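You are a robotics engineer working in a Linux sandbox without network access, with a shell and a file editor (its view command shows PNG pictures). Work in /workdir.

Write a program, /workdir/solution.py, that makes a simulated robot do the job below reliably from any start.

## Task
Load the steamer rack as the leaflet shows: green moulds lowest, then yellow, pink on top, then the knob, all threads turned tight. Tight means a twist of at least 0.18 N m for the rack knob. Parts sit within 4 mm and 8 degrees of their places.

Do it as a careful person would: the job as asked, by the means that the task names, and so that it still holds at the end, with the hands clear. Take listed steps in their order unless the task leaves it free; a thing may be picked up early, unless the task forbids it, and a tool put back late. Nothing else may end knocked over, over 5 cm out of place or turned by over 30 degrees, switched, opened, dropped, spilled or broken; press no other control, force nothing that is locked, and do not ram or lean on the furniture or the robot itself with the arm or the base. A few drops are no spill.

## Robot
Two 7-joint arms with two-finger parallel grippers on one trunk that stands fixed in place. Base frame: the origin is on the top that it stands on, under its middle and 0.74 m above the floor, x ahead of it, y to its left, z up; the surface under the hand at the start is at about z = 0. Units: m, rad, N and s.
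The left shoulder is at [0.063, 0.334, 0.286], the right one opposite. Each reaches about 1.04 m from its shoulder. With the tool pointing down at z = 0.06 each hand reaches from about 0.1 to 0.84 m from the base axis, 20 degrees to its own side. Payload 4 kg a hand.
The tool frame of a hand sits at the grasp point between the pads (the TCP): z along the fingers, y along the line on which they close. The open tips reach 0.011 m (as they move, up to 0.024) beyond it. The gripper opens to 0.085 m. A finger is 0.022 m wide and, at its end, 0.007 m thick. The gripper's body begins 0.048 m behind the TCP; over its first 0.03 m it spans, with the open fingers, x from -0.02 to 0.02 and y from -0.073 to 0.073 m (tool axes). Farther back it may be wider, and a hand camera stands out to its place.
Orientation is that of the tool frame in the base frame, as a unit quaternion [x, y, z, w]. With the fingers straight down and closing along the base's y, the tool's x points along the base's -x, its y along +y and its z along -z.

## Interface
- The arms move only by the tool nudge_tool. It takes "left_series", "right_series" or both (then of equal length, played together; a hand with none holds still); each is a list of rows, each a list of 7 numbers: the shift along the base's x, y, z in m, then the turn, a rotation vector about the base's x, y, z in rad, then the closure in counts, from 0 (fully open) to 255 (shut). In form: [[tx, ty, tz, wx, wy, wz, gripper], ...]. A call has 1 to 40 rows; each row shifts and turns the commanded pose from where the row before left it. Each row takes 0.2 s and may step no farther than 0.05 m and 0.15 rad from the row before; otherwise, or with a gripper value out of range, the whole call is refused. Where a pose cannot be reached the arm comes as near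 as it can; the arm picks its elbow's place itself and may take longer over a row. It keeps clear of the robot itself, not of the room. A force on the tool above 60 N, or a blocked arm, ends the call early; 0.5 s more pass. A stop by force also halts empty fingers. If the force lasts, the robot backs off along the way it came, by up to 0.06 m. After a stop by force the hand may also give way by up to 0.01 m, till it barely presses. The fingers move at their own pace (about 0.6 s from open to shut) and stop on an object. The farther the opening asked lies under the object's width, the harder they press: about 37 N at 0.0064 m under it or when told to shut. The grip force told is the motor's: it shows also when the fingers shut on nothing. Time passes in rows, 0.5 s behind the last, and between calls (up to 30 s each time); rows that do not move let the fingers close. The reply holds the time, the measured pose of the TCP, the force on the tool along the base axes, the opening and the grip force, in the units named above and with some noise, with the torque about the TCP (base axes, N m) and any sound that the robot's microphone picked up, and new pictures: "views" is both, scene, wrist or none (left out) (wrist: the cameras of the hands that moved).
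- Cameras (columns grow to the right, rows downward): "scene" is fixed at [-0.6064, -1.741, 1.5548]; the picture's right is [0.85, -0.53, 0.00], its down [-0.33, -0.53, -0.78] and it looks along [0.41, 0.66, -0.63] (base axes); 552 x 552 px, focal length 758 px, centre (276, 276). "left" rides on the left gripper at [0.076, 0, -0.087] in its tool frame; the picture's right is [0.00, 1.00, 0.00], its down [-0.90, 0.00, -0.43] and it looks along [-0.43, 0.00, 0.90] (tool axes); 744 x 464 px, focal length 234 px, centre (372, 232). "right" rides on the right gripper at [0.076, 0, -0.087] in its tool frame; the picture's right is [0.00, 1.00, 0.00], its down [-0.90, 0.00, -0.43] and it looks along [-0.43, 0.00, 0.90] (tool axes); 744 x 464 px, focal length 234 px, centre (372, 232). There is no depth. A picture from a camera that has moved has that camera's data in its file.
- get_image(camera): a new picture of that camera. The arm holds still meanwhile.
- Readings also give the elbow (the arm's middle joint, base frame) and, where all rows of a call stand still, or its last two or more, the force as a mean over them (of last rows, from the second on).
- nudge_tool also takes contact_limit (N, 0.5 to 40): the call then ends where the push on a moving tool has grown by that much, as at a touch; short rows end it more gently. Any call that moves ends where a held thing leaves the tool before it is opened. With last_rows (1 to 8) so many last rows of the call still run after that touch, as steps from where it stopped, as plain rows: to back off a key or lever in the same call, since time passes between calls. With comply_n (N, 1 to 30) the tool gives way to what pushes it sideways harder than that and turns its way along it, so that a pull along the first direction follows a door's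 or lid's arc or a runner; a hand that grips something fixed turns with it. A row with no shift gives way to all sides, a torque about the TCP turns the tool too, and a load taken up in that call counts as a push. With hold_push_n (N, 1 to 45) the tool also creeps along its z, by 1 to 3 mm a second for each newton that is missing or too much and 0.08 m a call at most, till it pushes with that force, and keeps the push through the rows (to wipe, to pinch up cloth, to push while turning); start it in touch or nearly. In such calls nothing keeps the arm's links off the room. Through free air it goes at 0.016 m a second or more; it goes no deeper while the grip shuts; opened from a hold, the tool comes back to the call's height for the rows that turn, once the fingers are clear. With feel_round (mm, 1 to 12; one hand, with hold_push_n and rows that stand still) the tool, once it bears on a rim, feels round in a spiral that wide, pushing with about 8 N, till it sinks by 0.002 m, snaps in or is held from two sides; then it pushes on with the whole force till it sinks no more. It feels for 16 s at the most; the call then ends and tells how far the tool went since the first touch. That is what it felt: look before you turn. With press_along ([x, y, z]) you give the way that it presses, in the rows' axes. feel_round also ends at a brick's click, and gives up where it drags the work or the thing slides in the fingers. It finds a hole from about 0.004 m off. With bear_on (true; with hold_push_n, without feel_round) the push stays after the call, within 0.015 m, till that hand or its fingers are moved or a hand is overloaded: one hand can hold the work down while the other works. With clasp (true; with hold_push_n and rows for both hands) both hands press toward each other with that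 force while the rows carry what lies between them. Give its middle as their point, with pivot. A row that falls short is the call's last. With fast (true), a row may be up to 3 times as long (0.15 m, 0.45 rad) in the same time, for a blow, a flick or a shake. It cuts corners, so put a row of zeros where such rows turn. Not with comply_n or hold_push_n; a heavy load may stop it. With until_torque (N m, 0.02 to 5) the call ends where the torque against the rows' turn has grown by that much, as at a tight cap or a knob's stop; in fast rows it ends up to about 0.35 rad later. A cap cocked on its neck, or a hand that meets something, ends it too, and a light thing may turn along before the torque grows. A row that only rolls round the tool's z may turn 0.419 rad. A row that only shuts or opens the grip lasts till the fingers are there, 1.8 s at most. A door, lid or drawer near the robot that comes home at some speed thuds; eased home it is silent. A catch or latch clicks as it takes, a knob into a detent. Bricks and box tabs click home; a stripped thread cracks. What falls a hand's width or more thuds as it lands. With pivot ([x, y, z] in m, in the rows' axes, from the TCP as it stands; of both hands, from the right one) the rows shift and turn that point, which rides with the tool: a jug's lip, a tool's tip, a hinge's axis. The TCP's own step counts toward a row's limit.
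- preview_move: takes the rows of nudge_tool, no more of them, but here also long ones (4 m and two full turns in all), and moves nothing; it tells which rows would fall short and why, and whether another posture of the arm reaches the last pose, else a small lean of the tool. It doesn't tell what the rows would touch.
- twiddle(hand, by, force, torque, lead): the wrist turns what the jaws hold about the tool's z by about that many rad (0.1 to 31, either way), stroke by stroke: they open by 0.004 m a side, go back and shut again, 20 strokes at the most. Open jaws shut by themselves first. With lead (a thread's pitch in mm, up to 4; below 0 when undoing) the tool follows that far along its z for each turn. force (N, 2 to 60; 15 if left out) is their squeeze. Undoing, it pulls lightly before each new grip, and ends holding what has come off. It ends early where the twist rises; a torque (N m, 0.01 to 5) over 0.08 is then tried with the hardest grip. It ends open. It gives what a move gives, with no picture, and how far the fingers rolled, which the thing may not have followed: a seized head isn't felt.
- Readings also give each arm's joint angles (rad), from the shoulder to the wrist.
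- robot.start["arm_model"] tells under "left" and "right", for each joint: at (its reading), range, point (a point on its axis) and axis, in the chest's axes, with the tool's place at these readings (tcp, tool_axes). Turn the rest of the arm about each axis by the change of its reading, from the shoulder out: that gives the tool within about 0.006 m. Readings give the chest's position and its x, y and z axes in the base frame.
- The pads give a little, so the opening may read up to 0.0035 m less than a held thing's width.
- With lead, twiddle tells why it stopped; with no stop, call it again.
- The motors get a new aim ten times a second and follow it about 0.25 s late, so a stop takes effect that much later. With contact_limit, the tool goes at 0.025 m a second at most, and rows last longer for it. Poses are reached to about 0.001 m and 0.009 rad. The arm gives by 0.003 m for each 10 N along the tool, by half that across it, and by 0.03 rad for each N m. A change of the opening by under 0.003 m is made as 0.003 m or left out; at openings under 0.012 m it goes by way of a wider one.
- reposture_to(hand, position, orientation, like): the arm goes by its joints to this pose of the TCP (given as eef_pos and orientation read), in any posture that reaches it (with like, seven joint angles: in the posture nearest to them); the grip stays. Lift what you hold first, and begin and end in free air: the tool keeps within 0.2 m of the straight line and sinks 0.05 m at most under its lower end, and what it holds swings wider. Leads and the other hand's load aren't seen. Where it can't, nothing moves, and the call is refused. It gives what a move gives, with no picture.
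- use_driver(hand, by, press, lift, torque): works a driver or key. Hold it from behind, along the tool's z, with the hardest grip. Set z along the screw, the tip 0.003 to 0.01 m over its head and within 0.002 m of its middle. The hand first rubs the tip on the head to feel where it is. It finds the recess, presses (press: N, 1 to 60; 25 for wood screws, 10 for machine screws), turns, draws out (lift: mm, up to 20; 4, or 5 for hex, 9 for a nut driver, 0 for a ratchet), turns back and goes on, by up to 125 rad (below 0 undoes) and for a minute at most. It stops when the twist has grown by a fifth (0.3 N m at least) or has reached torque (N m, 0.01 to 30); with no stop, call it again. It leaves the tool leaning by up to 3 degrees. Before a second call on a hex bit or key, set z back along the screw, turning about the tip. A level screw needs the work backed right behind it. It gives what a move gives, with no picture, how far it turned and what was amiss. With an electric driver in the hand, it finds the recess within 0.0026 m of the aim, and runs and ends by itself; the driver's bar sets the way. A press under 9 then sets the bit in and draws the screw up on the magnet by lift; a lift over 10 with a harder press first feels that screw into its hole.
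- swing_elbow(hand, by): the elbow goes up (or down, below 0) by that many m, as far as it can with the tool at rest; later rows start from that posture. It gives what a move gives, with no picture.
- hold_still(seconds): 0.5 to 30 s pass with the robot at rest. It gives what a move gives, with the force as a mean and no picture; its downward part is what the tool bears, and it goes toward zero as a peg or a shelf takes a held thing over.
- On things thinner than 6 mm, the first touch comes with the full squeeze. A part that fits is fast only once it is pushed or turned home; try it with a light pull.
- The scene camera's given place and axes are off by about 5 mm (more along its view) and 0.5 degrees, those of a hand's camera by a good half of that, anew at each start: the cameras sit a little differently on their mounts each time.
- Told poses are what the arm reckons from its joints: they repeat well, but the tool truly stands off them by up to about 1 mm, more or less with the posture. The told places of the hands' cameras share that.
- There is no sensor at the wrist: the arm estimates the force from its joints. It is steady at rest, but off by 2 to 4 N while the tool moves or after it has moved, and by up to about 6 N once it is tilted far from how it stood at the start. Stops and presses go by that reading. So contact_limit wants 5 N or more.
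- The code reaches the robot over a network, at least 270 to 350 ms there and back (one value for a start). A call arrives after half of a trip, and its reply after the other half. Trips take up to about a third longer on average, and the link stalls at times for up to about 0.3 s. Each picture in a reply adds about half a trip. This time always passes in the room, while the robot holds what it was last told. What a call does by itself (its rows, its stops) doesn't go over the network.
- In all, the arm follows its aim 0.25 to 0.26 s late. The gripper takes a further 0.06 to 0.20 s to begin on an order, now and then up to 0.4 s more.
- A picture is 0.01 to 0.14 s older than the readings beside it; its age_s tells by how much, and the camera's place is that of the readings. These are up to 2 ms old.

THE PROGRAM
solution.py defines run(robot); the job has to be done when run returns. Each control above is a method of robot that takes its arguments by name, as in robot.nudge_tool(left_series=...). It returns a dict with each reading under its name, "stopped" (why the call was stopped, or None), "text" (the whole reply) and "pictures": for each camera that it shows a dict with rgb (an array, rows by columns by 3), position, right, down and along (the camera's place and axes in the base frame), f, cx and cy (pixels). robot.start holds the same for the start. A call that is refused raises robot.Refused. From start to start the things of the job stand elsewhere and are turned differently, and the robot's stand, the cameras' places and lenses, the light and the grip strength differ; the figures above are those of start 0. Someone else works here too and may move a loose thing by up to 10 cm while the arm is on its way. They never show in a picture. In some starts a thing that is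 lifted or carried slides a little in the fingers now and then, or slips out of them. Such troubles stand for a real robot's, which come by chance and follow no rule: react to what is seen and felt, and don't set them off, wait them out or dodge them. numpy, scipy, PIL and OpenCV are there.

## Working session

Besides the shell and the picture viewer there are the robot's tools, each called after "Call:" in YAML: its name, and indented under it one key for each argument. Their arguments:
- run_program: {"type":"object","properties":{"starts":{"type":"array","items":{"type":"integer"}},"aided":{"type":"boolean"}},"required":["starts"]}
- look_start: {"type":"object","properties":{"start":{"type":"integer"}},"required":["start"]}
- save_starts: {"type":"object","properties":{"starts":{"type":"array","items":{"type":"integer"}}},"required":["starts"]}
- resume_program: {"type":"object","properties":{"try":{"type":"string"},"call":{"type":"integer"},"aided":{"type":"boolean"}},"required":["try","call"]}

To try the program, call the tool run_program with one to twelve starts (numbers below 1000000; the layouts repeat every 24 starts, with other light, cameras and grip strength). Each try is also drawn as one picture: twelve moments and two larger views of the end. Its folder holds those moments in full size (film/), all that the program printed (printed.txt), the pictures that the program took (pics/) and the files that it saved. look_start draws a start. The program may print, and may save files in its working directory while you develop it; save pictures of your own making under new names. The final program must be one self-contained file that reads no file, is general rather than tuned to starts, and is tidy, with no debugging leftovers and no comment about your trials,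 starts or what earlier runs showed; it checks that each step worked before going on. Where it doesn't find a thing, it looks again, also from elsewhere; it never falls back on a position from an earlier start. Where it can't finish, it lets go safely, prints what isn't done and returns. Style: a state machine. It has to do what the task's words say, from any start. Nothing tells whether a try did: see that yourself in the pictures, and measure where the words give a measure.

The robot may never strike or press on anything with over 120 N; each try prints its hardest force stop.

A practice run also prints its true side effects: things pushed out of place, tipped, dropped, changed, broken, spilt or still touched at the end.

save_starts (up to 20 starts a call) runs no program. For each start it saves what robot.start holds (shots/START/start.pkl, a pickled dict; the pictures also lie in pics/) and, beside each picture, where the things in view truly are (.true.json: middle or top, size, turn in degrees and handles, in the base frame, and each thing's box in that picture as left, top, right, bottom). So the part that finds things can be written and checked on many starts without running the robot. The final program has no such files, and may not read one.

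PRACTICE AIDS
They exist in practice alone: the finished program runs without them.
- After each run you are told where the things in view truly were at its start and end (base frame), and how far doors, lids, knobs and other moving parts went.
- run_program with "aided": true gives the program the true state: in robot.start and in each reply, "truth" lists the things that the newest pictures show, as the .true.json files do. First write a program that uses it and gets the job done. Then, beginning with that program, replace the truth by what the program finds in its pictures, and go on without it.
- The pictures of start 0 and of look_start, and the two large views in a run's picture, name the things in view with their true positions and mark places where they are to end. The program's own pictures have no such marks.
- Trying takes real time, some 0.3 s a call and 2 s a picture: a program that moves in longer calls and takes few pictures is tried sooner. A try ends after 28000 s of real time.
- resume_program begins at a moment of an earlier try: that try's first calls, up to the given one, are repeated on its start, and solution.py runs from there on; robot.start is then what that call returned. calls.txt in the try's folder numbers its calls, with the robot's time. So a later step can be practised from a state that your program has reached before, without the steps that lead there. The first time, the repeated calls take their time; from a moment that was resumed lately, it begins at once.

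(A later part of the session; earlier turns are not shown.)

View /workdir/pics/z1.png

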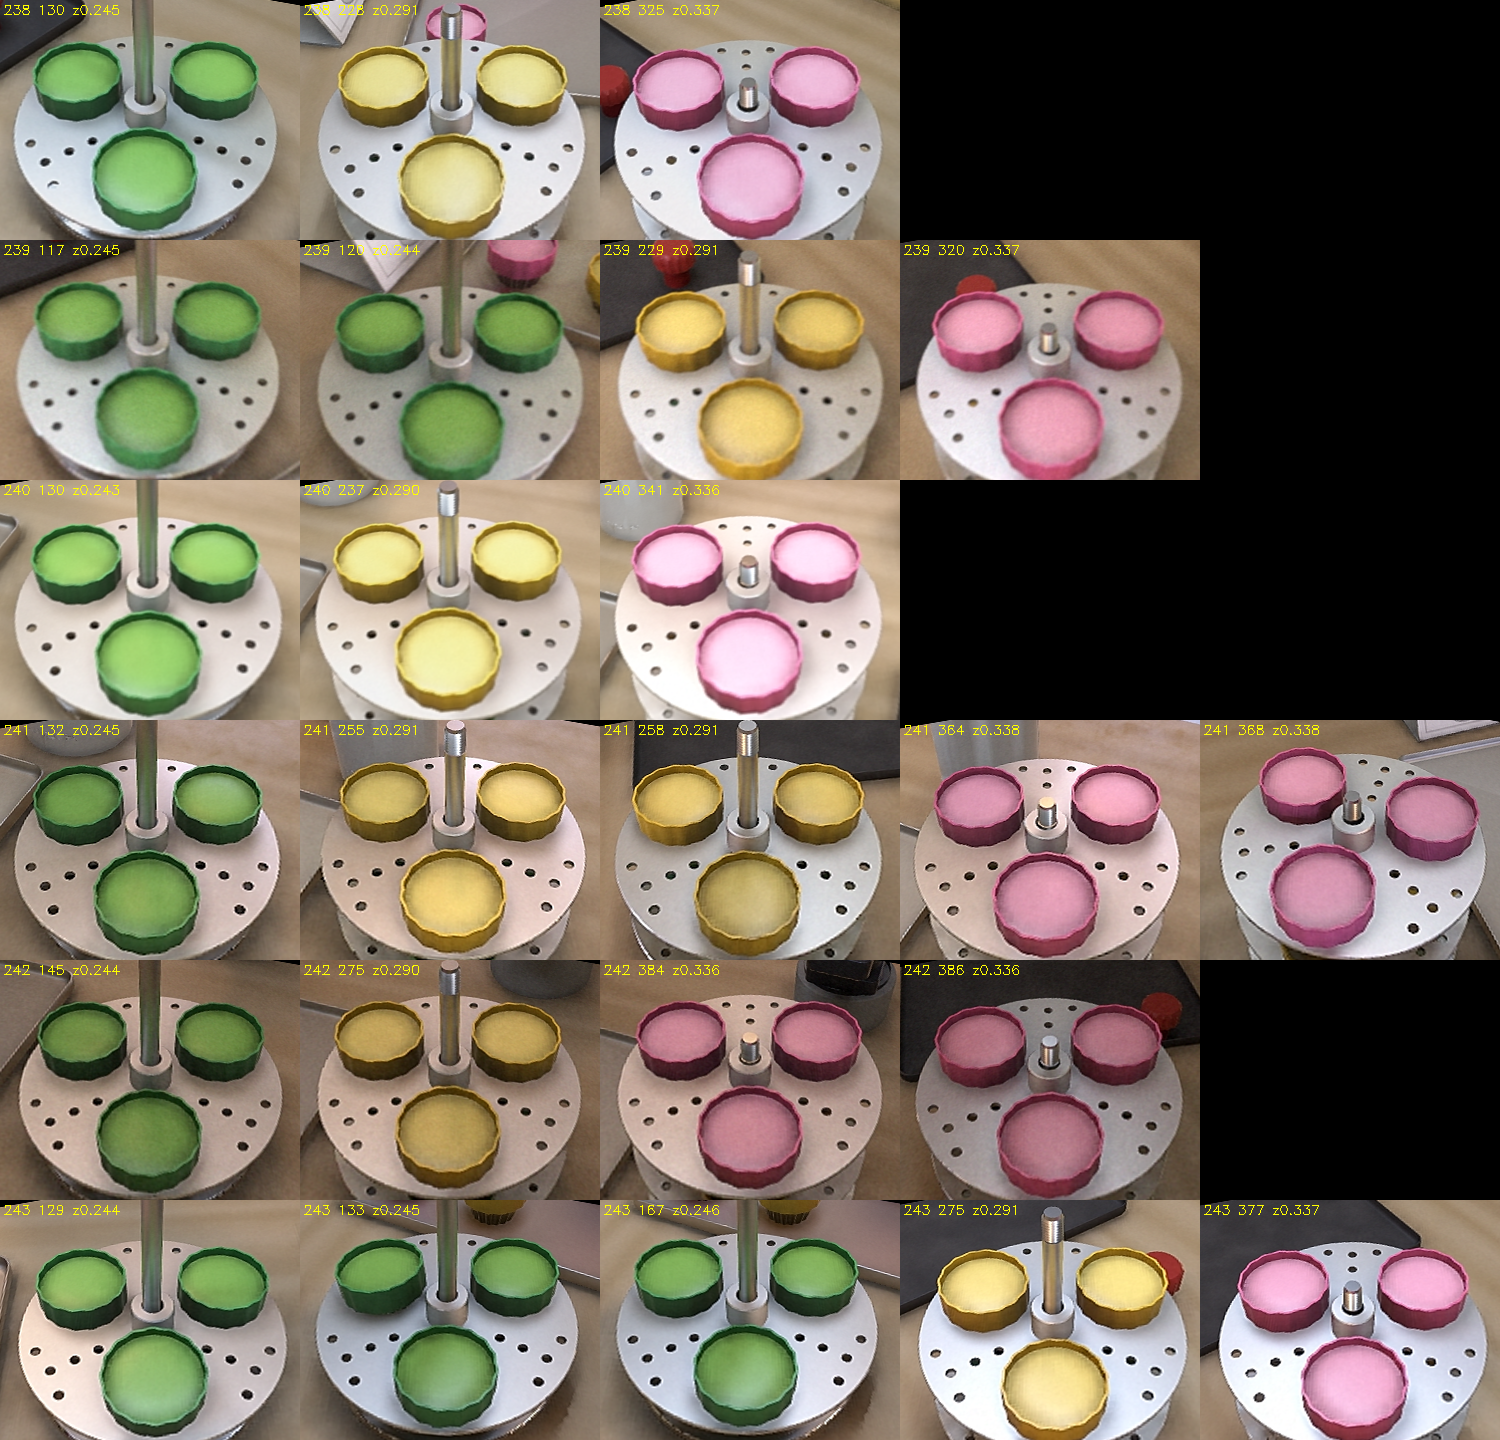

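View /workdir/pics/z2.png

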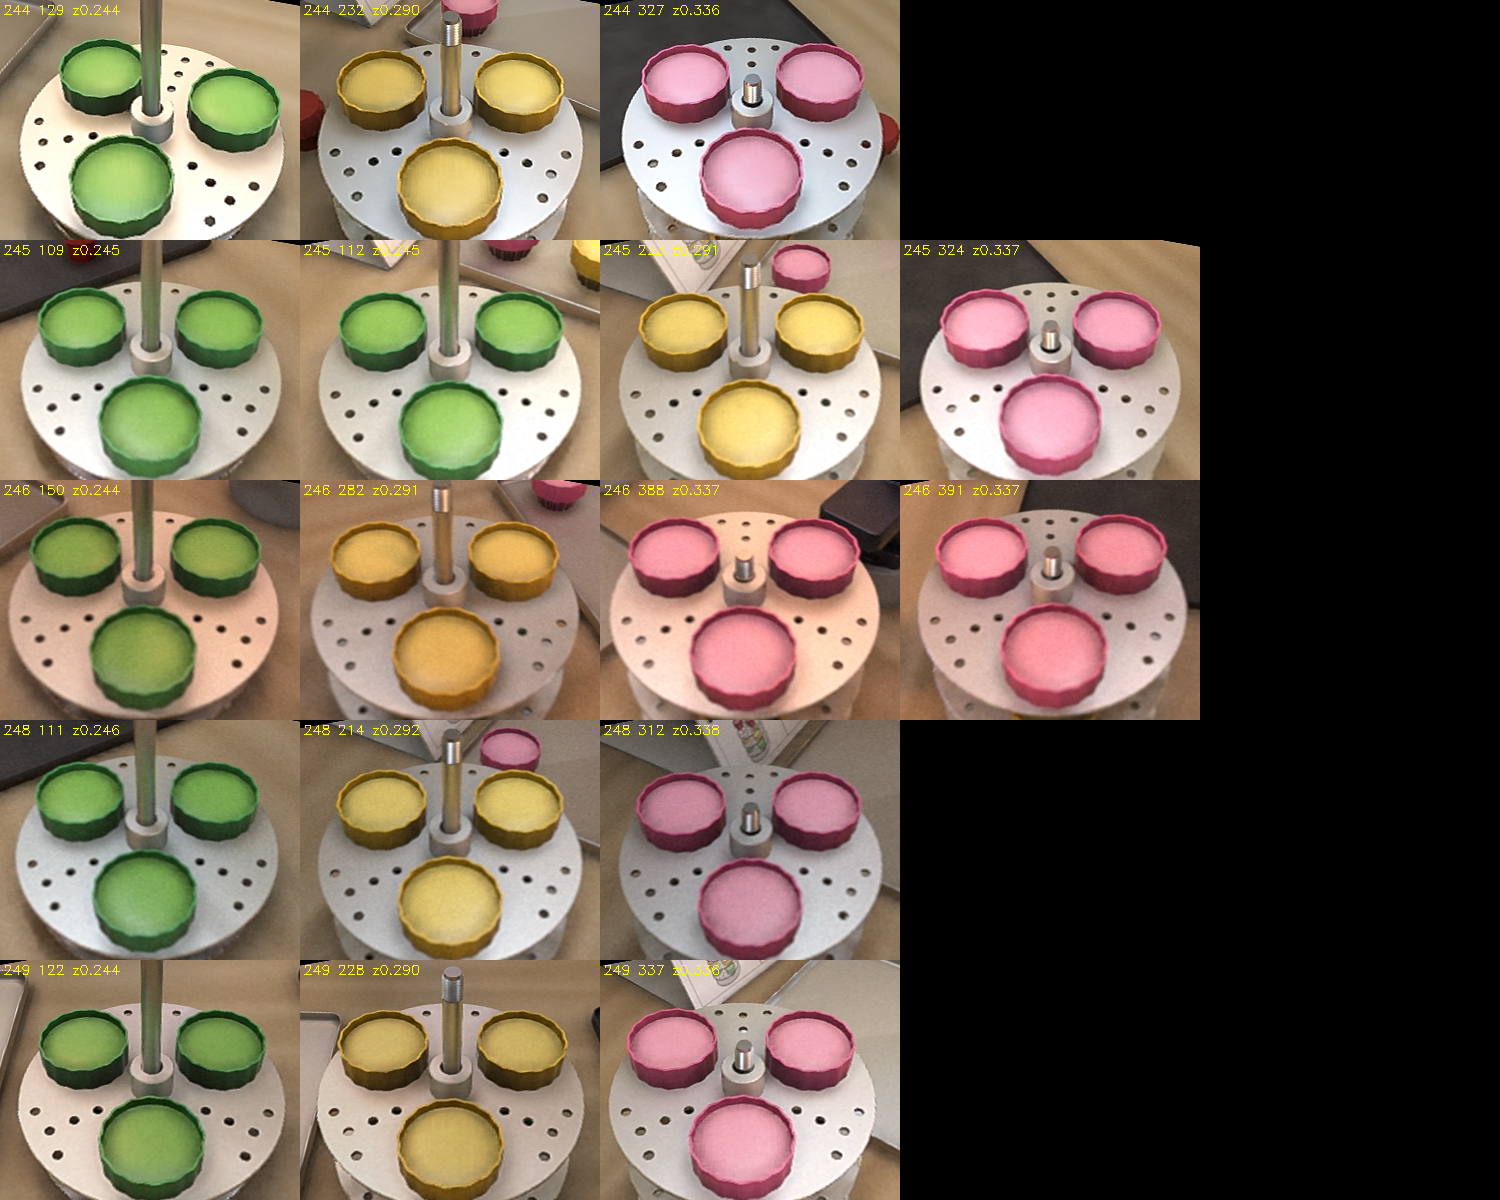

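View /workdir/runs/044_start247/film.png

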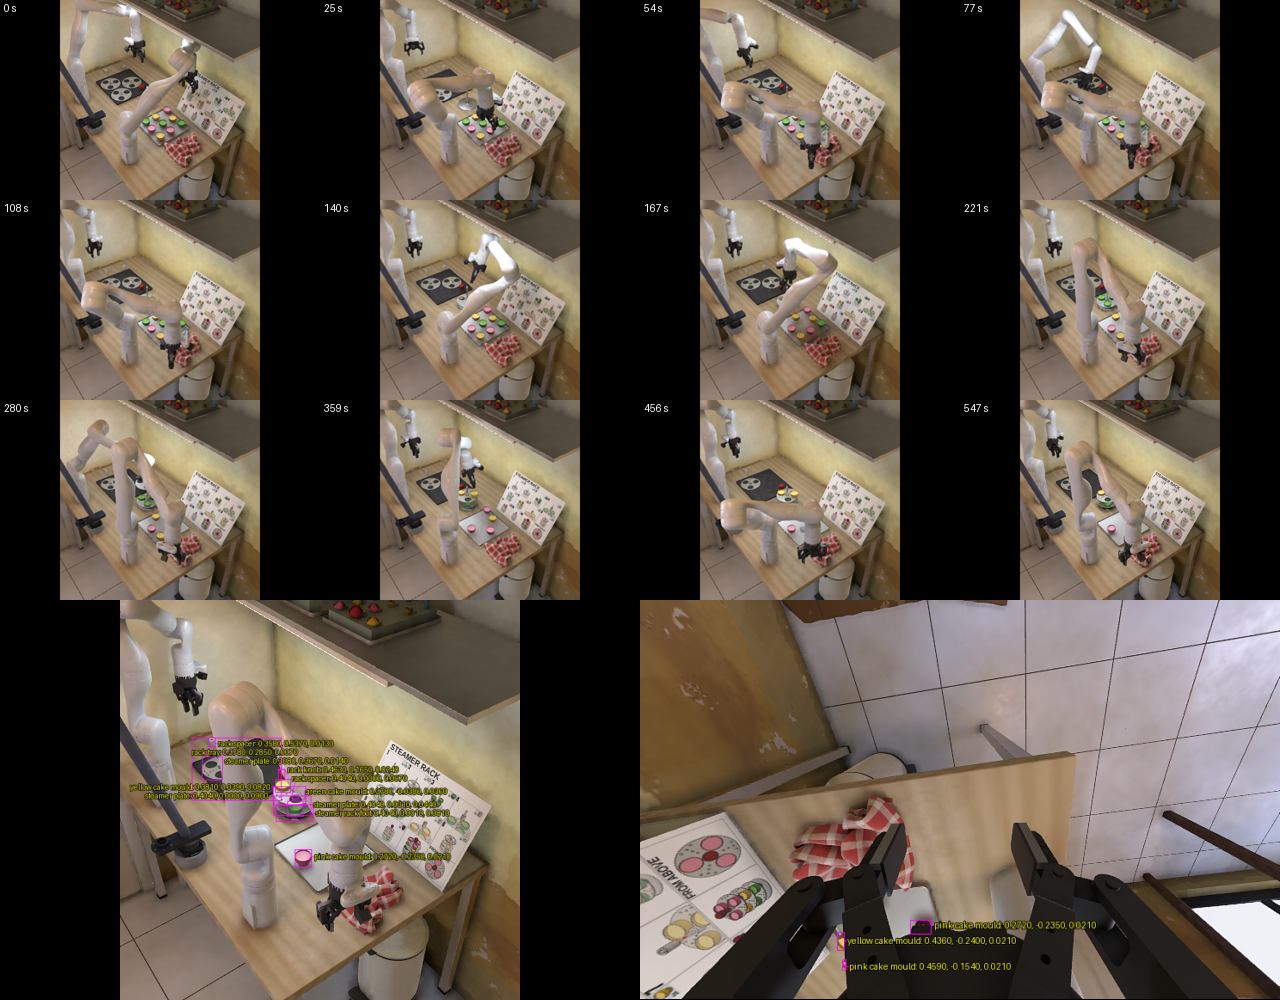

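```bash
cd /workdir && rm -f pics/z.png && python - <<'EOF'
import cv2, numpy as np
d='runs/044_start247/pics/'
ims=[cv2.imread(d+n+'_right.png') for n in ('177','187','189','191','193','202')]
cv2.imwrite('pics/z.png',np.vstack([np.hstack(ims[i:i+2]) for i in (0,2,4)]))
EOF
sed -n 138,160p runs/044_start247/calls.txt | tr '\n' ';'
```

```text
138 339.1 s nudge_tool;139 340.9 s nudge_tool;140 341.2 s get_image;141 343.4 s nudge_tool;142 346.7 s nudge_tool;143 347.1 s get_image;144 349.6 s nudge_tool;145 351.5 s nudge_tool;146 352.7 s nudge_tool;147 354.1 s nudge_tool;148 355.5 s nudge_tool;149 358.8 s nudge_tool;150 360.2 s nudge_tool;151 361.4 s nudge_tool;152 361.7 s get_image;153 365.2 s nudge_tool;154 365.6 s get_image;155 371.6 s nudge_tool;156 371.9 s get_image;157 373.2 s nudge_tool;158 373.5 s get_image;159 381.3 s nudge_tool;160 385.3 s nudge_tool;
```

View /workdir/pics/z.png

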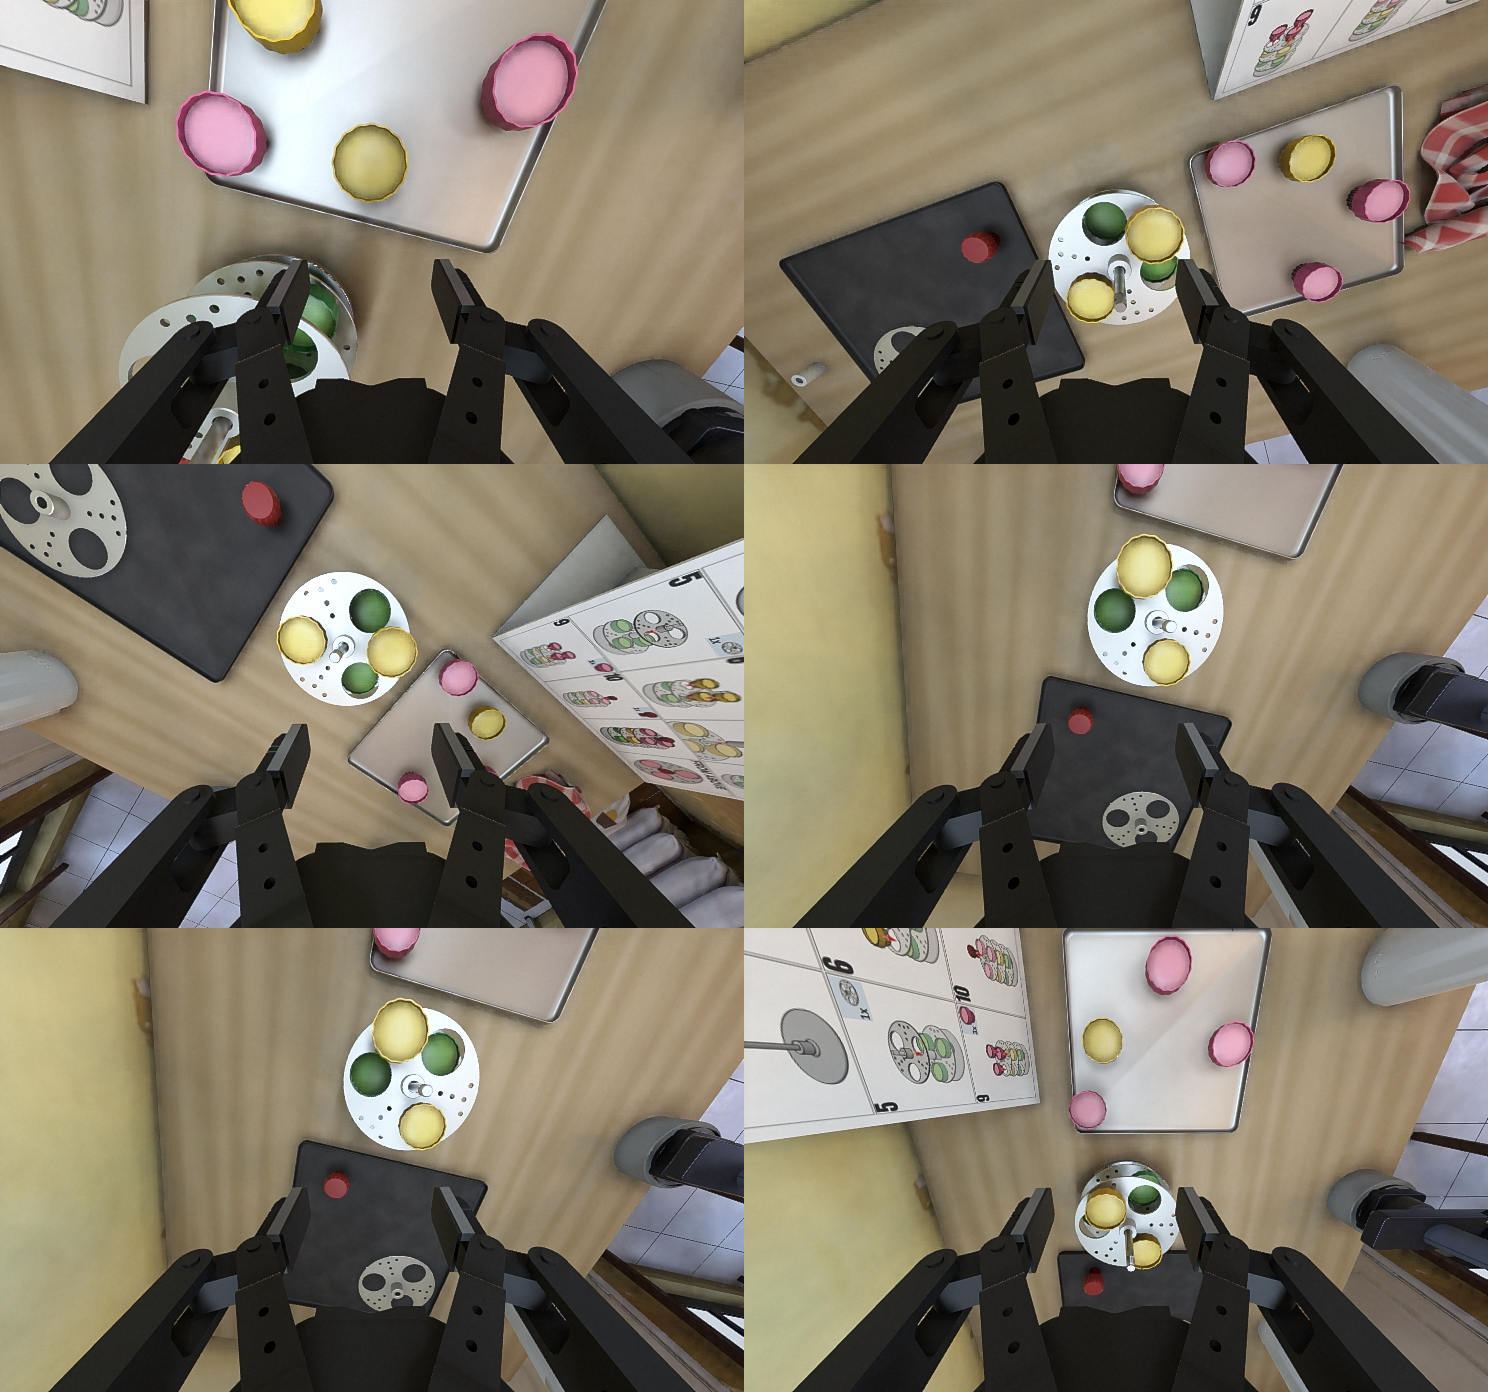

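```bash
cd /workdir && cat src/a_head.py src/e_tipped.py
```

```text
"""Loads the steamer rack as its leaflet shows.

Order of work: plate, three green moulds, spacer, plate, three yellow moulds, spacer, plate,
three pink moulds, knob.  Every part is round, so it is found and measured by fitting circles
to the hand cameras' pictures.  Every move is first played through on a model of arms and room.
Lengths are in m and angles in rad, in the base frame unless a comment says otherwise.
"""
import math
from collections import Counter
from dataclasses import dataclass, field, replace
from itertools import islice, product

import cv2
import numpy as np
from scipy.optimize import least_squares
from scipy.spatial.distance import cdist
from scipy.spatial.transform import Rotation

TAU = 2 * math.pi
UP = np.array([0.0, 0.0, 1.0])
AZIMUTHS = np.radians(np.arange(-180, 180, 15))

# ---------------------------------------------------------------------------------- the parts

RADIUS = {"mould": 0.026, "plate": 0.075, "spacer": 0.011, "knob": 0.019, "foot": 0.07}
HEIGHT = {"mould": 0.034, "plate": 0.020, "spacer": 0.026, "knob": 0.040, "foot": 0.162}
TRAY_FLOOR = 0.004
SHEET = 0.003                                        # thickness of a plate
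HUB_RADIUS, BORE_RADIUS, ROD_RADIUS = 0.012, 0.00575, 0.005
HOLE_RADIUS, HOLE_OFFSET = 0.023, 0.046
VENT_RADIUS = 0.0027
VENTS = ((0.034, 0.0), (0.048, 0.0), (0.062, 0.0), (0.066, 0.2443), (0.066, -0.2443))
COLLAR_TOP = 0.034                                   # the lowest plate rests here
TIER = HEIGHT["plate"] + HEIGHT["spacer"]
MOULD_SEAT = 0.019                                   # a seated mould's rim above its plate's underside
ROD_TOP = HEIGHT["foot"]
STRAYING = 0.14                                      # how far a part is taken to get by itself


class Trouble(Exception):
    """A step did not work out; the state machine decides what to do about it."""


@dataclass(eq=False)
class Part:
    kind: str
    xy: np.ndarray
    base: float = 0.0                                # height of its underside
    yaw: float = 0.0                                 # the way from a plate's hub to a hole, or to a lying part's top
    colour: str = ""
    tip: float = 0.0                                 # by how much it has fallen over
    views: list = field(default_factory=list)        # pictures taken since it has stood there

    @property
    def top(self):
        return self.base + (2 * RADIUS[self.kind] if self.lying else HEIGHT[self.kind])

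    @property
    def lying(self):
        """Whether it is on its side; its place is then the middle of its widest piece."""
        return 0 < self.tip < math.pi

    @property
    def racked(self):
        """Whether it is up on the rack, and not on the table or a tray."""
        return bool(self.base > 0.012)

    @property
    def name(self):
        return f"{self.colour} {self.kind}".strip()


# ------------------------------------------------------------------------------ small geometry

def wrap(angle, period=TAU):
    return (angle + period / 2) % period - period / 2


def heading(angle):
    return np.stack([np.cos(angle), np.sin(angle)], -1)


def bearing(vector):
    return np.arctan2(vector[..., 1], vector[..., 0])


def length(vector):
    return np.sqrt(np.einsum("...i,...i", vector, vector))


def cross(a, b):
    return a[..., [1, 2, 0]] * b[..., [2, 0, 1]] - a[..., [2, 0, 1]] * b[..., [1, 2, 0]]


def turn(axis, angle):
    """Rotation matrices about the x (0), y (1) or z (2) axis."""
    angle = np.asarray(angle, float)
    i, j = (axis + 1) % 3, (axis + 2) % 3
    matrix = np.zeros(angle.shape + (3, 3))
    matrix[..., axis, axis] = 1
    matrix[..., i, i] = matrix[..., j, j] = np.cos(angle)
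    matrix[..., j, i] = np.sin(angle)
    matrix[..., i, j] = -np.sin(angle)
    return matrix


def transposed(matrix):
    return np.swapaxes(matrix, -1, -2)


def tool_axes(pose):
    """A pose is (x, y, z, azimuth, tilt).  The fingers close level and across the azimuth; the
    wrist leans by the tilt towards the azimuth, and the camera is on the side away from it."""
    return turn(2, pose[..., 3]) @ turn(1, pose[..., 4]) @ np.diag([-1.0, 1.0, -1.0])


def resample(corners, step, swing, ease=False):
    """Poses along a polyline of poses, at most about `step` and `swing` apart."""
    corners = np.asarray(corners, float)
    delta = np.diff(corners, axis=0)
    cost = np.maximum(length(delta[:, :3]) / step, length(delta[:, 3:]) / swing) + 1e-9
    reach = np.r_[0, np.cumsum(cost)]
    share = np.linspace(0, 1, math.ceil(reach[-1] * (1.5 if ease else 1)) + 1)
    if ease:
        share = share * share * (3 - 2 * share)
    return np.stack([np.interp(share * reach[-1], reach, column) for column in corners.T], -1)


def raised(pose, by):
    return pose + np.array([0, 0, by, 0, 0])


def turned(pose, by):
    return pose + np.array([0, 0, 0, by, 0])


# ------------------------------------------------------------------------ parts that have tipped

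PROFILE = {"mould": ((0.0157, -0.0265), (0.0178, -0.0245), (0.0225, -0.0075), (0.0256, -0.0075), (0.0256, 0.0075)),
           "knob": ((0.0117, -0.032), (0.0117, -0.013), (0.019, -0.0085), (0.019, 0.006), (0.016, 0.008)),
           "spacer": ((0.011, -0.013), (0.011, 0.013))}      # radius and height of its circles, from where it is widest
ON_ITS_SIDE = {"mould": np.radians([90, 62]), "knob": np.radians([90, 70]), "spacer": np.radians([90])}
LEANS = np.array([(0, 0), *product(np.radians([7, 10, 14, 19, 25, 32]), AZIMUTHS)])     # of a mould: how far, which way
TILE = 0.05                                          # within a square this wide a part keeps its outline


def lean_matches(shot, mould):
    """How well a racked mould's bright rim shows over its darker wall, for each way in which it may lean."""
    above = MOULD_SEAT - SHEET
    rims = circle(0.025, above, 36)[:, :3] @ transposed(turn(2, LEANS[:, 1]) @ turn(1, LEANS[:, 0]))
    rims[..., 2] += mould.top - above + HOLE_RADIUS * np.sin(LEANS[:, :1])      # its low side rests on the plate
    middles = np.insert(mould.xy + 0.0005 * square(3).reshape(-1, 1, 2), 2, 0, axis=-1)
    points = (rims[:, None] + middles).reshape(-1, 36, 3)
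    (rim, seen), (wall, _) = (shot.read(shot.project(points - drop * UP)) for drop in (0, 0.002))
    return (np.tanh((rim - wall).mean(-1) / 40) * seen).mean(1).reshape(len(LEANS), -1).max(1)


def attitudes(part):
    """The part in all the ways in which it can come to rest at its place."""
    standing = [(0.0, 0.0)] + [(math.pi, 0.0)] * (part.kind != "spacer")
    return [replace(part, tip=tip, yaw=yaw) for tip, yaw in (*standing, *product(ON_ITS_SIDE[part.kind], AZIMUTHS))]


def drawing(part, eye, z, pixel):
    """The part as it shows from the eye on a level plane, with the end that faces the eye in a second shade."""
    frame, around = turn(2, part.yaw) @ turn(1, part.tip), heading(np.arange(24) * TAU / 24)
    rings = np.array([np.c_[radius * around, np.full(24, height)] for radius, height in PROFILE[part.kind]]) @ frame.T
    rays = rings + (*part.xy, part.base - rings[..., 2].min()) - eye
    points = (eye[:2] + rays[..., :2] * (z - eye[2]) / rays[..., 2:] - part.xy) / pixel
    half = int(np.abs(points).max()) + 4
    canvas, points = np.zeros((8 * half + 4,) * 2, np.uint8), np.int32(4 * (points + half + 0.5))
    for ends in zip(points, points[1:]):
        cv2.fillConvexPoly(canvas, cv2.convexHull(np.vstack(ends)), 200)
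    for end, outward in ((0, -frame[:, 2]), (-1, frame[:, 2])):
        if rays[end, 0] @ outward < -0.3 * length(rays[end, 0]):
            cv2.fillConvexPoly(canvas, points[end], 100)
    shape = cv2.resize(np.float32(canvas) / 200, (2 * half + 1,) * 2, interpolation=cv2.INTER_AREA)
    return cv2.GaussianBlur(shape, (0, 0), 0.6)


def attitude_matches(shot, part):
    """How well a part matches in each attitude within half a tile of its place, and the part as it would lie there."""
    z = RADIUS[part.kind]
    edges, scores, guesses = EdgeMap(shot, part.xy, z, TILE / 2 + 2 * z + 0.01), [], attitudes(part)
    close = np.abs(edges.grid - part.xy).max(-1) <= TILE / 2 + edges.pixel
    if not edges.seen[close].any():
        return np.zeros(len(guesses)), guesses
    for guess in guesses:
        shape = drawing(guess, shot.eye, z, edges.pixel)
        score = edges.match(length(slopes(shape)), slopes(shape)) * close
        spot = np.unravel_index(score.argmax(), score.shape)
        rgb = cv2.getRectSubPix(edges.rgb, shape.shape, (float(spot[1]), float(spot[0])))
        inside, outside = rgb[shape > 0.45], rgb[(shape > 0) & (shape < 0.1)]
        shade_fits = (np.median(inside) > 1.15 * np.median(outside) if part.kind == "spacer"
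                      else colour_name(inside, share=0.5) == (part.colour or "pink"))
        scores.append(score[spot] + 0.05 * (not guess.tip) - 0.15 * (not shade_fits))
        guess.xy = edges.grid[spot]
    return np.array(scores), guesses


def sight_fallen(shot, part):
    """The match of a part that may lie anyhow, and the part as it lies.

    Seen along its axis, a lying part looks like a standing one, so earlier views have a say too."""
    scores, guesses = attitude_matches(shot, part)
    earlier = (attitude_matches(view, part)[0] for view in part.views[-3:])
    best = np.argmax(scores + sum(others for others in earlier if others.max() > 0.6))
    return scores[best], replace(guesses[best], views=[*part.views, shot])


def find_fallen(shot, name):
    """The part of this name, however it lies, if it is seen anywhere below the camera; or None."""
    *colour, kind = name.split()
    places = TILE * square(6).reshape(-1, 2)
    places = shot.eye[:2] + places[length(places) < 0.85 * shot.eye[2]]
    score, part = max((sight_fallen(shot, Part(kind, xy, TRAY_FLOOR / 2, colour="".join(colour))) for xy in places),
                      key=lambda entry: entry[0])
    return part if score > 0.6 else None
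```

```bash
cd /workdir && cat src/f_plan.py
```

```text
# ---------------------------------------------------------------------------- planning a transfer

WIDTH = {"mould": 0.052, "plate": 0.0235, "spacer": 0.022, "knob": 0.037}        # where it is gripped
GRIP_DEPTH = {"mould": 0.011, "plate": 0.0145, "spacer": 0.011, "knob": 0.015}    # finger tips below its top
PLAY = 0.016                                         # the fingers open by this much more than the width
ANY_TILT = np.radians([10, 20, 30, 40, 50])
THREADING_TILT = np.radians([38])                    # the camera then looks down the bore, at the rod
RACK_TILTS = {"mould": ANY_TILT, "plate": THREADING_TILT, "spacer": THREADING_TILT, "knob": np.zeros(1)}
TIPPING_TILTS = np.radians([-30, -20, -10, 0]), np.radians([60])       # to turn a part over: at the pick, at the place
HAND_MARGIN = 0.003
STROKE = 2.2                                         # how far the hand rolls at a time to turn the knob
LIFT = 0.07                                          # a carried part then clears all loose ones
OVER_ROD = ROD_TOP + 0.025


def posts_of(parts):
    """Upright cylinders (x, y, radius, bottom, top) that cover these parts."""
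    posts = []
    for part in parts:
        if part.kind == "foot":
            posts.append((*part.xy, ROD_RADIUS, 0, ROD_TOP))
        elif part.kind == "plate":
            posts += [(*part.xy, HUB_RADIUS, 0, part.top), (*part.xy, RADIUS["plate"], -1, part.base - 0.005)]
        else:
            posts.append((*part.xy, RADIUS[part.kind] + 0.008 * part.lying, 0, part.top))
    return posts


def holes(plate):
    return plate.xy + HOLE_OFFSET * heading(plate.yaw + np.arange(3) * TAU / 3)


def seated_mould(plate, xy, colour):
    return Part("mould", xy, plate.base + MOULD_SEAT - HEIGHT["mould"], colour=colour)


def grip_pose(part, azimuth, tilt):
    """The pose in which the pads bear on this part where it is widest."""
    azimuth, tilt = np.broadcast_arrays(azimuth, tilt)
    reach, depth, sine, cosine = finger_reach(WIDTH[part.kind]), GRIP_DEPTH[part.kind], np.sin(tilt), np.cos(tilt)
    widest = np.interp(part.tip, (0, math.pi / 2, math.pi), (HEIGHT[part.kind], RADIUS[part.kind], depth))
    back = reach * sine - np.minimum(2 / 3 * depth * sine / cosine, PAD_HALF_WIDTH * cosine)
    z = part.base + max(widest - depth, TRAY_FLOOR) + reach * cosine + PAD_HALF_WIDTH * np.abs(sine)
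    return np.concatenate([part.xy + back[..., None] * heading(azimuth), np.stack([z, azimuth, tilt], -1)], -1)


def grips(part, azimuths, tilts):
    return grip_pose(part, *np.meshgrid(azimuths, tilts)).reshape(-1, 5)


def sighting_pose(xy, pose):
    """This pose, moved sideways till the camera is straight above a place."""
    return np.r_[xy - (tool_axes(pose) @ CAMERA)[:2], pose[2:]]


def look_pose(part, grip):
    """Where the hand stops to look at a part before it takes it in this grip."""
    if part.racked:
        return way_out(part, grip)
    return raised(grip, 0.08) if part.tip else sighting_pose(part.xy, raised(grip, 0.05))


def way_out(goal, place):
    """The pose above a place in which the finger tips are clear again."""
    return raised(place, max((OVER_ROD if goal.racked else 0) - goal.top + GRIP_DEPTH[goal.kind], 0.06))


def covering_balls(part):
    if part.kind == "plate":
        balls = np.column_stack([0.066 * heading(np.arange(16) * TAU / 16), np.tile((0.01, 0.014), (16, 1))])
    else:
        balls = np.array([(0, 0, (part.top - part.base) / 2, math.hypot(RADIUS[part.kind], HEIGHT[part.kind] / 2))])
    return balls + (*part.xy, part.base, 0)


def load_balls(part, grip):
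    """Balls in the tool frame that cover the part when it is held in this grip."""
    balls = covering_balls(part)
    balls[:, :3] = (balls[:, :3] - grip[:3]) @ tool_axes(grip)
    return balls


@dataclass
class Transfer:
    """How one arm takes a part to its goal.  The poses are those of the hand."""
    arm: Arm
    part: Part
    goal: Part
    pick: np.ndarray
    carry: np.ndarray                                # from above the pick to above the place
    place: np.ndarray

    @property
    def threaded(self):
        """Whether the part goes over the rod."""
        return self.goal.racked and self.goal.kind != "mould"

    @property
    def screwed(self):
        return self.goal.racked and self.goal.kind == "knob"

    def taking(self):
        """The leg from the look at the part till it is lifted."""
        look = look_pose(self.part, self.pick)
        return resample([look, raised(self.pick, look[2] - self.pick[2]), self.pick, self.carry[0]], 0.035, 0.15)

    def placing(self):
        """The leg from above the place till the hand is clear again."""
        hover, place = self.carry[-1], self.place
        corners = [hover, place]
        if self.screwed:
            corners = [hover, sighting_pose(self.goal.xy, hover), hover, place, turned(place, -STROKE), place]
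        return resample(corners + [way_out(self.goal, place)], 0.035, 0.2)

    def legs(self):
        return [self.taking(), *legs_of(self.carry), self.placing()]


def carry_paths(arm, part, goal, pick, place, posts):
    """Paths with room for hand and part from above the pick to above the place, the lowest first."""
    lift = max(LIFT, part.top + 0.027)
    low = OVER_ROD if goal.racked and goal.kind != "mould" else max(lift, goal.top + 0.027)
    load = [load_balls(part, pick)]
    for top, ramp in ((low, 4 / 9), (max(low, OVER_ROD), 1 / 3), (max(low, OVER_ROD), 0)):
        for course in COURSES:
            path = arm.path(raised(pick, lift - part.base), raised(place, top - goal.base),
                            top + pick[2] - part.base, ramp, course)
            if (arm.hand_gap(resample(path, 0.012, 0.1), WIDTH[part.kind], posts, load).min() >= 2 * HAND_MARGIN
                    and arm.standing_ease(resample(path, 0.04, 0.2), posts).min() >= 0):
                yield path


def grip_ease(arm, part, poses, posts):
    """How freely hand and arm can come down to each of these grips of a part."""
    descent = poses + np.linspace(0, 0.09, 7)[:, None, None] * (0, 0, 1, 0, 0)
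    gap = np.minimum(arm.hand_gap(descent, WIDTH[part.kind] + PLAY, posts).min(0),
                     arm.hand_gap(poses, WIDTH[part.kind], posts))
    ease = (gap - HAND_MARGIN) / 0.008 + 2 * arm.boldness
    roomy = ease >= 0
    if roomy.any():
        ease[roomy] = np.minimum(ease[roomy], arm.standing_ease(poses[roomy], posts))
    return ease


def mishaps(arm, poses):
    """How often a grip much like each of these has not worked."""
    return sum((length(poses[:, :3] - grip[:3]) < 0.02) & (np.abs(wrap(poses[:, 3] - grip[3])) < 0.5)
               for grip in arm.shunned)


def grip_pairs(arm, part, goal, posts):
    """Pairs of a pick and a place that each have room, with a first guess at their cost."""
    tipping = part.tip != goal.tip
    period = TAU / 3 if part.kind == "plate" else TAU if part.lying and not tipping else 0      # 0: it may be spun at will
    tilts = TIPPING_TILTS if tipping else [RACK_TILTS[part.kind] if goal.racked else ANY_TILT] * 2
    ends = [math.pi] if tipping and part.kind != "spacer" else [0, math.pi]     # the wrist is to go towards its top
    azimuths = part.yaw + np.array(ends) if part.lying else AZIMUTHS
    picks = grips(part, azimuths, tilts[0])
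    places = grips(goal, azimuths + goal.yaw - part.yaw if period else AZIMUTHS, tilts[1])
    pick_ease, place_ease = grip_ease(arm, part, picks, posts), grip_ease(arm, goal, places, posts)
    looks = np.array([look_pose(part, pick) for pick in picks])
    pick_ease = np.minimum(pick_ease, arm.standing_ease(looks, posts))
    pick_ease[arm.hand_gap(looks, WIDTH[part.kind] + PLAY, posts) < ARM_MARGIN] = -1
    pick_cost, place_cost = strain(pick_ease) + mishaps(arm, picks), strain(place_ease) + mishaps(arm, places)
    swing = arm.bearing_change(part.xy, goal.xy)
    pairs = []
    for i in np.flatnonzero(pick_ease >= 0):
        wound = wrap(arm.q[6] + arm.winding(picks[i, 3] - arm.pose[3] - arm.bearing_change(arm.pose, part.xy)))
        for j in np.flatnonzero((place_ease >= 0) & (tipping | (places[:, 4] == picks[i, 4]))):
            twist = wrap(places[j, 3] - picks[i, 3] - swing)
            if period and abs(wrap(part.yaw + swing + twist - goal.yaw, period)) > 0.01:
                continue
            askew = abs(abs(part.tip - goal.tip) - places[j, 4] + picks[i, 4])
            for extra in (twist, twist - math.copysign(TAU, twist)):
                roll = wound + arm.winding(extra)
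                rolls = [wound, roll] + [roll + arm.winding(-STROKE)] * (goal.kind == "knob" and goal.racked)
                cost = 0.05 * abs(extra) + 0.3 * picks[i, 4] + askew + pick_cost[i] + place_cost[j]
                guess = cost + 0.05 * abs(wound - arm.q[6]) + 0.4 * max(np.abs(rolls).max() - 2.3, 0)
                place = np.r_[places[j, :3], picks[i, 3] + swing + extra, places[j, 4]]
                pairs.append((guess, cost, (i, (goal, j)), goal, picks[i], place))
    return pairs


def transfer_aims(arm, part, goals, posts, patience):
    """Aims from which this arm can take the part to one of the goals, the likeliest first.

    Grips that have been tried become less likely; `patience` is the number of tries."""
    pairs, tried = [pair for goal in goals for pair in grip_pairs(arm, part, goal, posts)], Counter()
    for _ in range(min(patience, len(pairs))):
        index = min(range(len(pairs)), key=lambda k: pairs[k][0] + 0.06 * sum(tried[end] for end in pairs[k][2]))
        _, cost, ends, goal, pick, place = pairs.pop(index)
        tried.update(ends)
        for carry in islice(carry_paths(arm, part, goal, pick, place, posts), 2):
            transfer = Transfer(arm, part, goal, pick, carry, place)
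            aim = arm.aim_at(look_pose(part, pick), transfer.legs(), cost, posts, transfer)
            if aim:
                yield aim
                break


def handiest_yaw(arm, foot, posts):
    """The turn of the plates in which this arm gets at all holes best; as drawn, if that will do."""
    def merit(yaw):
        plate = Part("plate", foot.xy, COLLAR_TOP, yaw)
        moulds = [seated_mould(plate, xy, "") for xy in holes(plate)]
        return min(AMPLE, *(grip_ease(arm, mould, grips(mould, AZIMUTHS, ANY_TILT), posts).max()
                            for mould in moulds)) - 0.3 * abs(yaw)
    return max(np.radians([0, 20, -20, 40, -40, 60]), key=merit)
```

```bash
cd /workdir && cp -r src dev/src_v11 && cat src/d_vision.py
```

```text
# ------------------------------------------------------------------------------------ pictures

class Shot:
    """A hand camera's picture, and which of its pixels the robot itself does not hide."""

    def __init__(self, arm, picture):
        self.arm = arm
        self.origin = np.array(picture["position"])
        self.frame = Rotation.from_matrix(np.column_stack([picture[k] for k in ("right", "down", "along")])).as_matrix()
        self.focal, self.centre = picture["f"], np.array([picture["cx"], picture["cy"]]) - 0.5
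        self.rgb = cv2.GaussianBlur(np.asarray(picture["rgb"], np.float32), (0, 0), 0.7)
        self.clear = np.ones(self.rgb.shape[:2], np.uint8)
        self.hide(carried(finger_balls(arm.opening), arm.position, arm.axes))
        self.hide([(x, y, z, radius) for x, y, radius, bottom, top in (arm.column, arm.other.column, *Room.MAST)
                   for z in np.arange(bottom, min(top, self.origin[2]), radius / 2)])
        self.rgb *= 170 / np.percentile(self.rgb[self.clear > 0].max(-1), 70)

    def camera(self, mount=None):
        mount = self.arm.mount if mount is None else mount
        return self.origin + self.frame @ mount[:3], self.frame @ Rotation.from_rotvec(mount[3:]).as_matrix()

    @property
    def eye(self):
        return self.camera()[0]

    def project(self, points, mount=None):
        eye, frame = self.camera(mount)
        rays = (points - eye) @ frame
        return self.centre + self.focal * rays[..., :2] / np.maximum(rays[..., 2:], 1e-3)

    def hide(self, balls):
        around = heading(np.arange(12) * TAU / 12)
        for ball in np.asarray(balls):
            ray = ball[:3] - self.eye
            if ray @ self.frame[:, 2] > 1.5 * ball[3]:
                across = np.linalg.svd(ray[None])[2][1:]
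                rim = self.project(ball[:3] + 1.1 * ball[3] * around @ across)
                cv2.fillConvexPoly(self.clear, np.int32(np.clip(np.round(rim), -5000, 5000)), 0)

    def outline(self, xy, z, radius):
        """The pixels round a level circle."""
        rim = np.column_stack([xy + radius * heading(np.arange(36) * TAU / 36), np.full(36, z)])
        return np.int32(np.clip(np.round(self.project(rim)), -5000, 5000))

    def hide_part(self, part):
        """Leaves out what a part covers; one can still look through a plate's holes."""
        cover, radius = np.zeros_like(self.clear), RADIUS[part.kind]
        if part.kind == "plate":
            cv2.fillConvexPoly(cover, self.outline(part.xy, part.base + SHEET, radius), 1)
            for hole in holes(part):
                cv2.fillConvexPoly(cover, self.outline(hole, part.base + SHEET, HOLE_RADIUS), 0)
        else:
            ends = np.vstack([self.outline(part.xy, z, radius) for z in (part.base, part.top)])
            cv2.fillConvexPoly(cover, cv2.convexHull(ends), 1)
        self.clear[cv2.dilate(cover, np.ones((3, 3), np.uint8)) > 0] = 0

    def read(self, pixels):
        """Colours at a 2-D array of pixel places, and whether they are in sight."""
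        pixels = np.float32(np.clip(pixels, -5000, 5000))
        return (cv2.remap(self.rgb, pixels, None, cv2.INTER_LINEAR, borderMode=cv2.BORDER_REPLICATE),
                cv2.remap(self.clear, pixels, None, cv2.INTER_NEAREST) > 0)

    def colours(self, xy, z, radii):
        """The colours on level circles, by radius and by 36 bearings; NaN where hidden."""
        points = xy + np.multiply.outer(radii, heading(np.arange(36) * TAU / 36))
        rgb, seen = self.read(self.project(np.dstack([points, np.full(points.shape[:2], z)])))
        return np.where(seen[..., None], rgb, np.nan)


# -------------------------------------------------------------------------------- finding parts

ROUND_EDGES = {"plate": (0.007, (0.075,)), "foot": (0.0075, (0.069,)), "mould": (0.037, (0.025,)),
               "knob": (0.04, (0.0175,)), "spacer": (0.027, (0.011, 0.0056))}    # height and radii
WIDEST_VIEW = 1.15                                   # tangent of the angle from straight down


def slopes(image):
    return np.stack([cv2.Sobel(image, cv2.CV_32F, *order) / 8 for order in ((1, 0), (0, 1))], -1)


def square(half):
    return np.dstack(np.meshgrid(*[np.arange(-half, half + 1)] * 2))


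class EdgeMap:
    """A picture's edges as they lie on a level plane, in a square round a place."""

    def __init__(self, shot, middle, z, reach):
        self.pixel = (shot.eye[2] - z) / shot.focal
        self.grid = middle + self.pixel * square(round(reach / self.pixel))
        self.rgb, seen = shot.read(shot.project(np.dstack([self.grid, np.full(self.grid.shape[:2], z)])))
        self.seen = np.float32(cv2.erode(np.uint8(seen), np.ones((3, 3), np.uint8)))
        dx, dy = np.moveaxis(slopes(self.rgb), -1, 0)
        xx, yy, xy = (np.einsum("ijk,ijk->ij", a, b) for a, b in ((dx, dx), (dy, dy), (dx, dy)))
        self.straight, self.slanting = np.array([xx - yy, 2 * xy]) * self.seen / (xx + yy + 40)

    def match(self, weight, across):
        """For each place, how much shows there of an outline, given by its weight and the way across it."""
        weight = weight / weight.sum()
        score = (cv2.filter2D(self.straight, -1, weight * np.cos(2 * bearing(across)))
                 + cv2.filter2D(self.slanting, -1, weight * np.sin(2 * bearing(across))))
        return score / np.maximum(cv2.filter2D(self.seen, -1, weight, borderType=cv2.BORDER_CONSTANT), 0.75)


def roundness(shot, z, radii):
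    """A map of how much of these level circles shows as an edge, for each place of their middle."""
    edges = EdgeMap(shot, shot.eye[:2], z, WIDEST_VIEW * (shot.eye[2] - z))
    offsets = square(int(max(radii) / edges.pixel) + 5)
    rings = [np.exp(-0.5 * ((length(offsets) - radius / edges.pixel) / 0.9) ** 2) for radius in radii]
    return edges.grid, edges.match(sum(ring / ring.sum() for ring in rings), offsets)


def colour_name(rgb, share=0.7):
    """The name of the colour that this share of the samples has, if there is one."""
    rgb = rgb[np.isfinite(rgb).all(-1)]
    if len(rgb) < 30:
        return ""
    hue, saturation, _ = cv2.cvtColor(np.float32(rgb[None]), cv2.COLOR_RGB2HSV)[0].T
    even = (saturation > 0.1) & (np.abs(saturation - np.median(saturation)) < 0.08)
    for name, middle, spread in (("green", 110, 40), ("yellow", 47, 22), ("pink", 330, 54)):
        if np.mean(even & (np.abs(wrap(hue - middle, 360)) < spread)) > share:
            return name
    return ""


def hole_pattern(shot, xy, z):
    """How plainly three dark holes show round this place, and the bearing of one of them."""
    grey = shot.colours(xy, z, (0.036, 0.046, 0.056)).mean(-1)
    if np.isfinite(grey).mean() < 0.5:
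        return 0.0, 0.0
    wave = np.nanmean((np.nanmean(grey) - grey) * np.exp(3j * np.arange(36) * TAU / 36))
    return abs(wave) / np.nanmean(grey), np.angle(wave) / 3


def identify(shot, kind, xy):
    """The part, if what lies inside a round edge at this place looks like one of its kind."""
    z = ROUND_EDGES[kind][0]
    if kind == "mould":
        colour = colour_name(shot.colours(xy, z, (0.005, 0.011, 0.017)))
        return Part(kind, xy, TRAY_FLOOR, colour=colour) if colour else None
    if kind == "knob":
        fits = colour_name(shot.colours(xy, z, (0.004, 0.009, 0.014))) == "pink"
        return Part(kind, xy, TRAY_FLOOR / 2) if fits else None
    if kind == "spacer":
        bore, top = shot.colours(xy, z, (0.002, 0.0083)).mean(-1)
        return Part(kind, xy, TRAY_FLOOR / 2) if np.mean(top > 1.1 * bore.mean()) > 0.8 else None
    strength, yaw = hole_pattern(shot, xy, z)
    if kind == "plate":
        return Part(kind, xy, TRAY_FLOOR, yaw) if strength > 0.2 else None
    return Part(kind, xy) if strength < 0.15 else None


def detect(shot, least):
    """The parts on the table that a picture seems to show, each with its score, best first."""
    found = []
    for kind, (z, radii) in ROUND_EDGES.items():         # a part covers those of the kinds after it
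        grid, score = roundness(shot, z, radii)
        peaks = (score > least) & (score >= cv2.dilate(score, np.ones((15, 15), np.uint8)))
        for value, xy in sorted(zip(score[peaks], grid[peaks]), key=lambda peak: -peak[0]):
            covered = any(length(xy - part.xy) < RADIUS[part.kind] + RADIUS[kind] / 2
                          and known > min(value - 0.15, 0.55) for known, part in found)
            part = None if covered else identify(shot, kind, xy)
            if part:
                found.append((value, part))
    return sorted(found, key=lambda entry: -entry[0])
```

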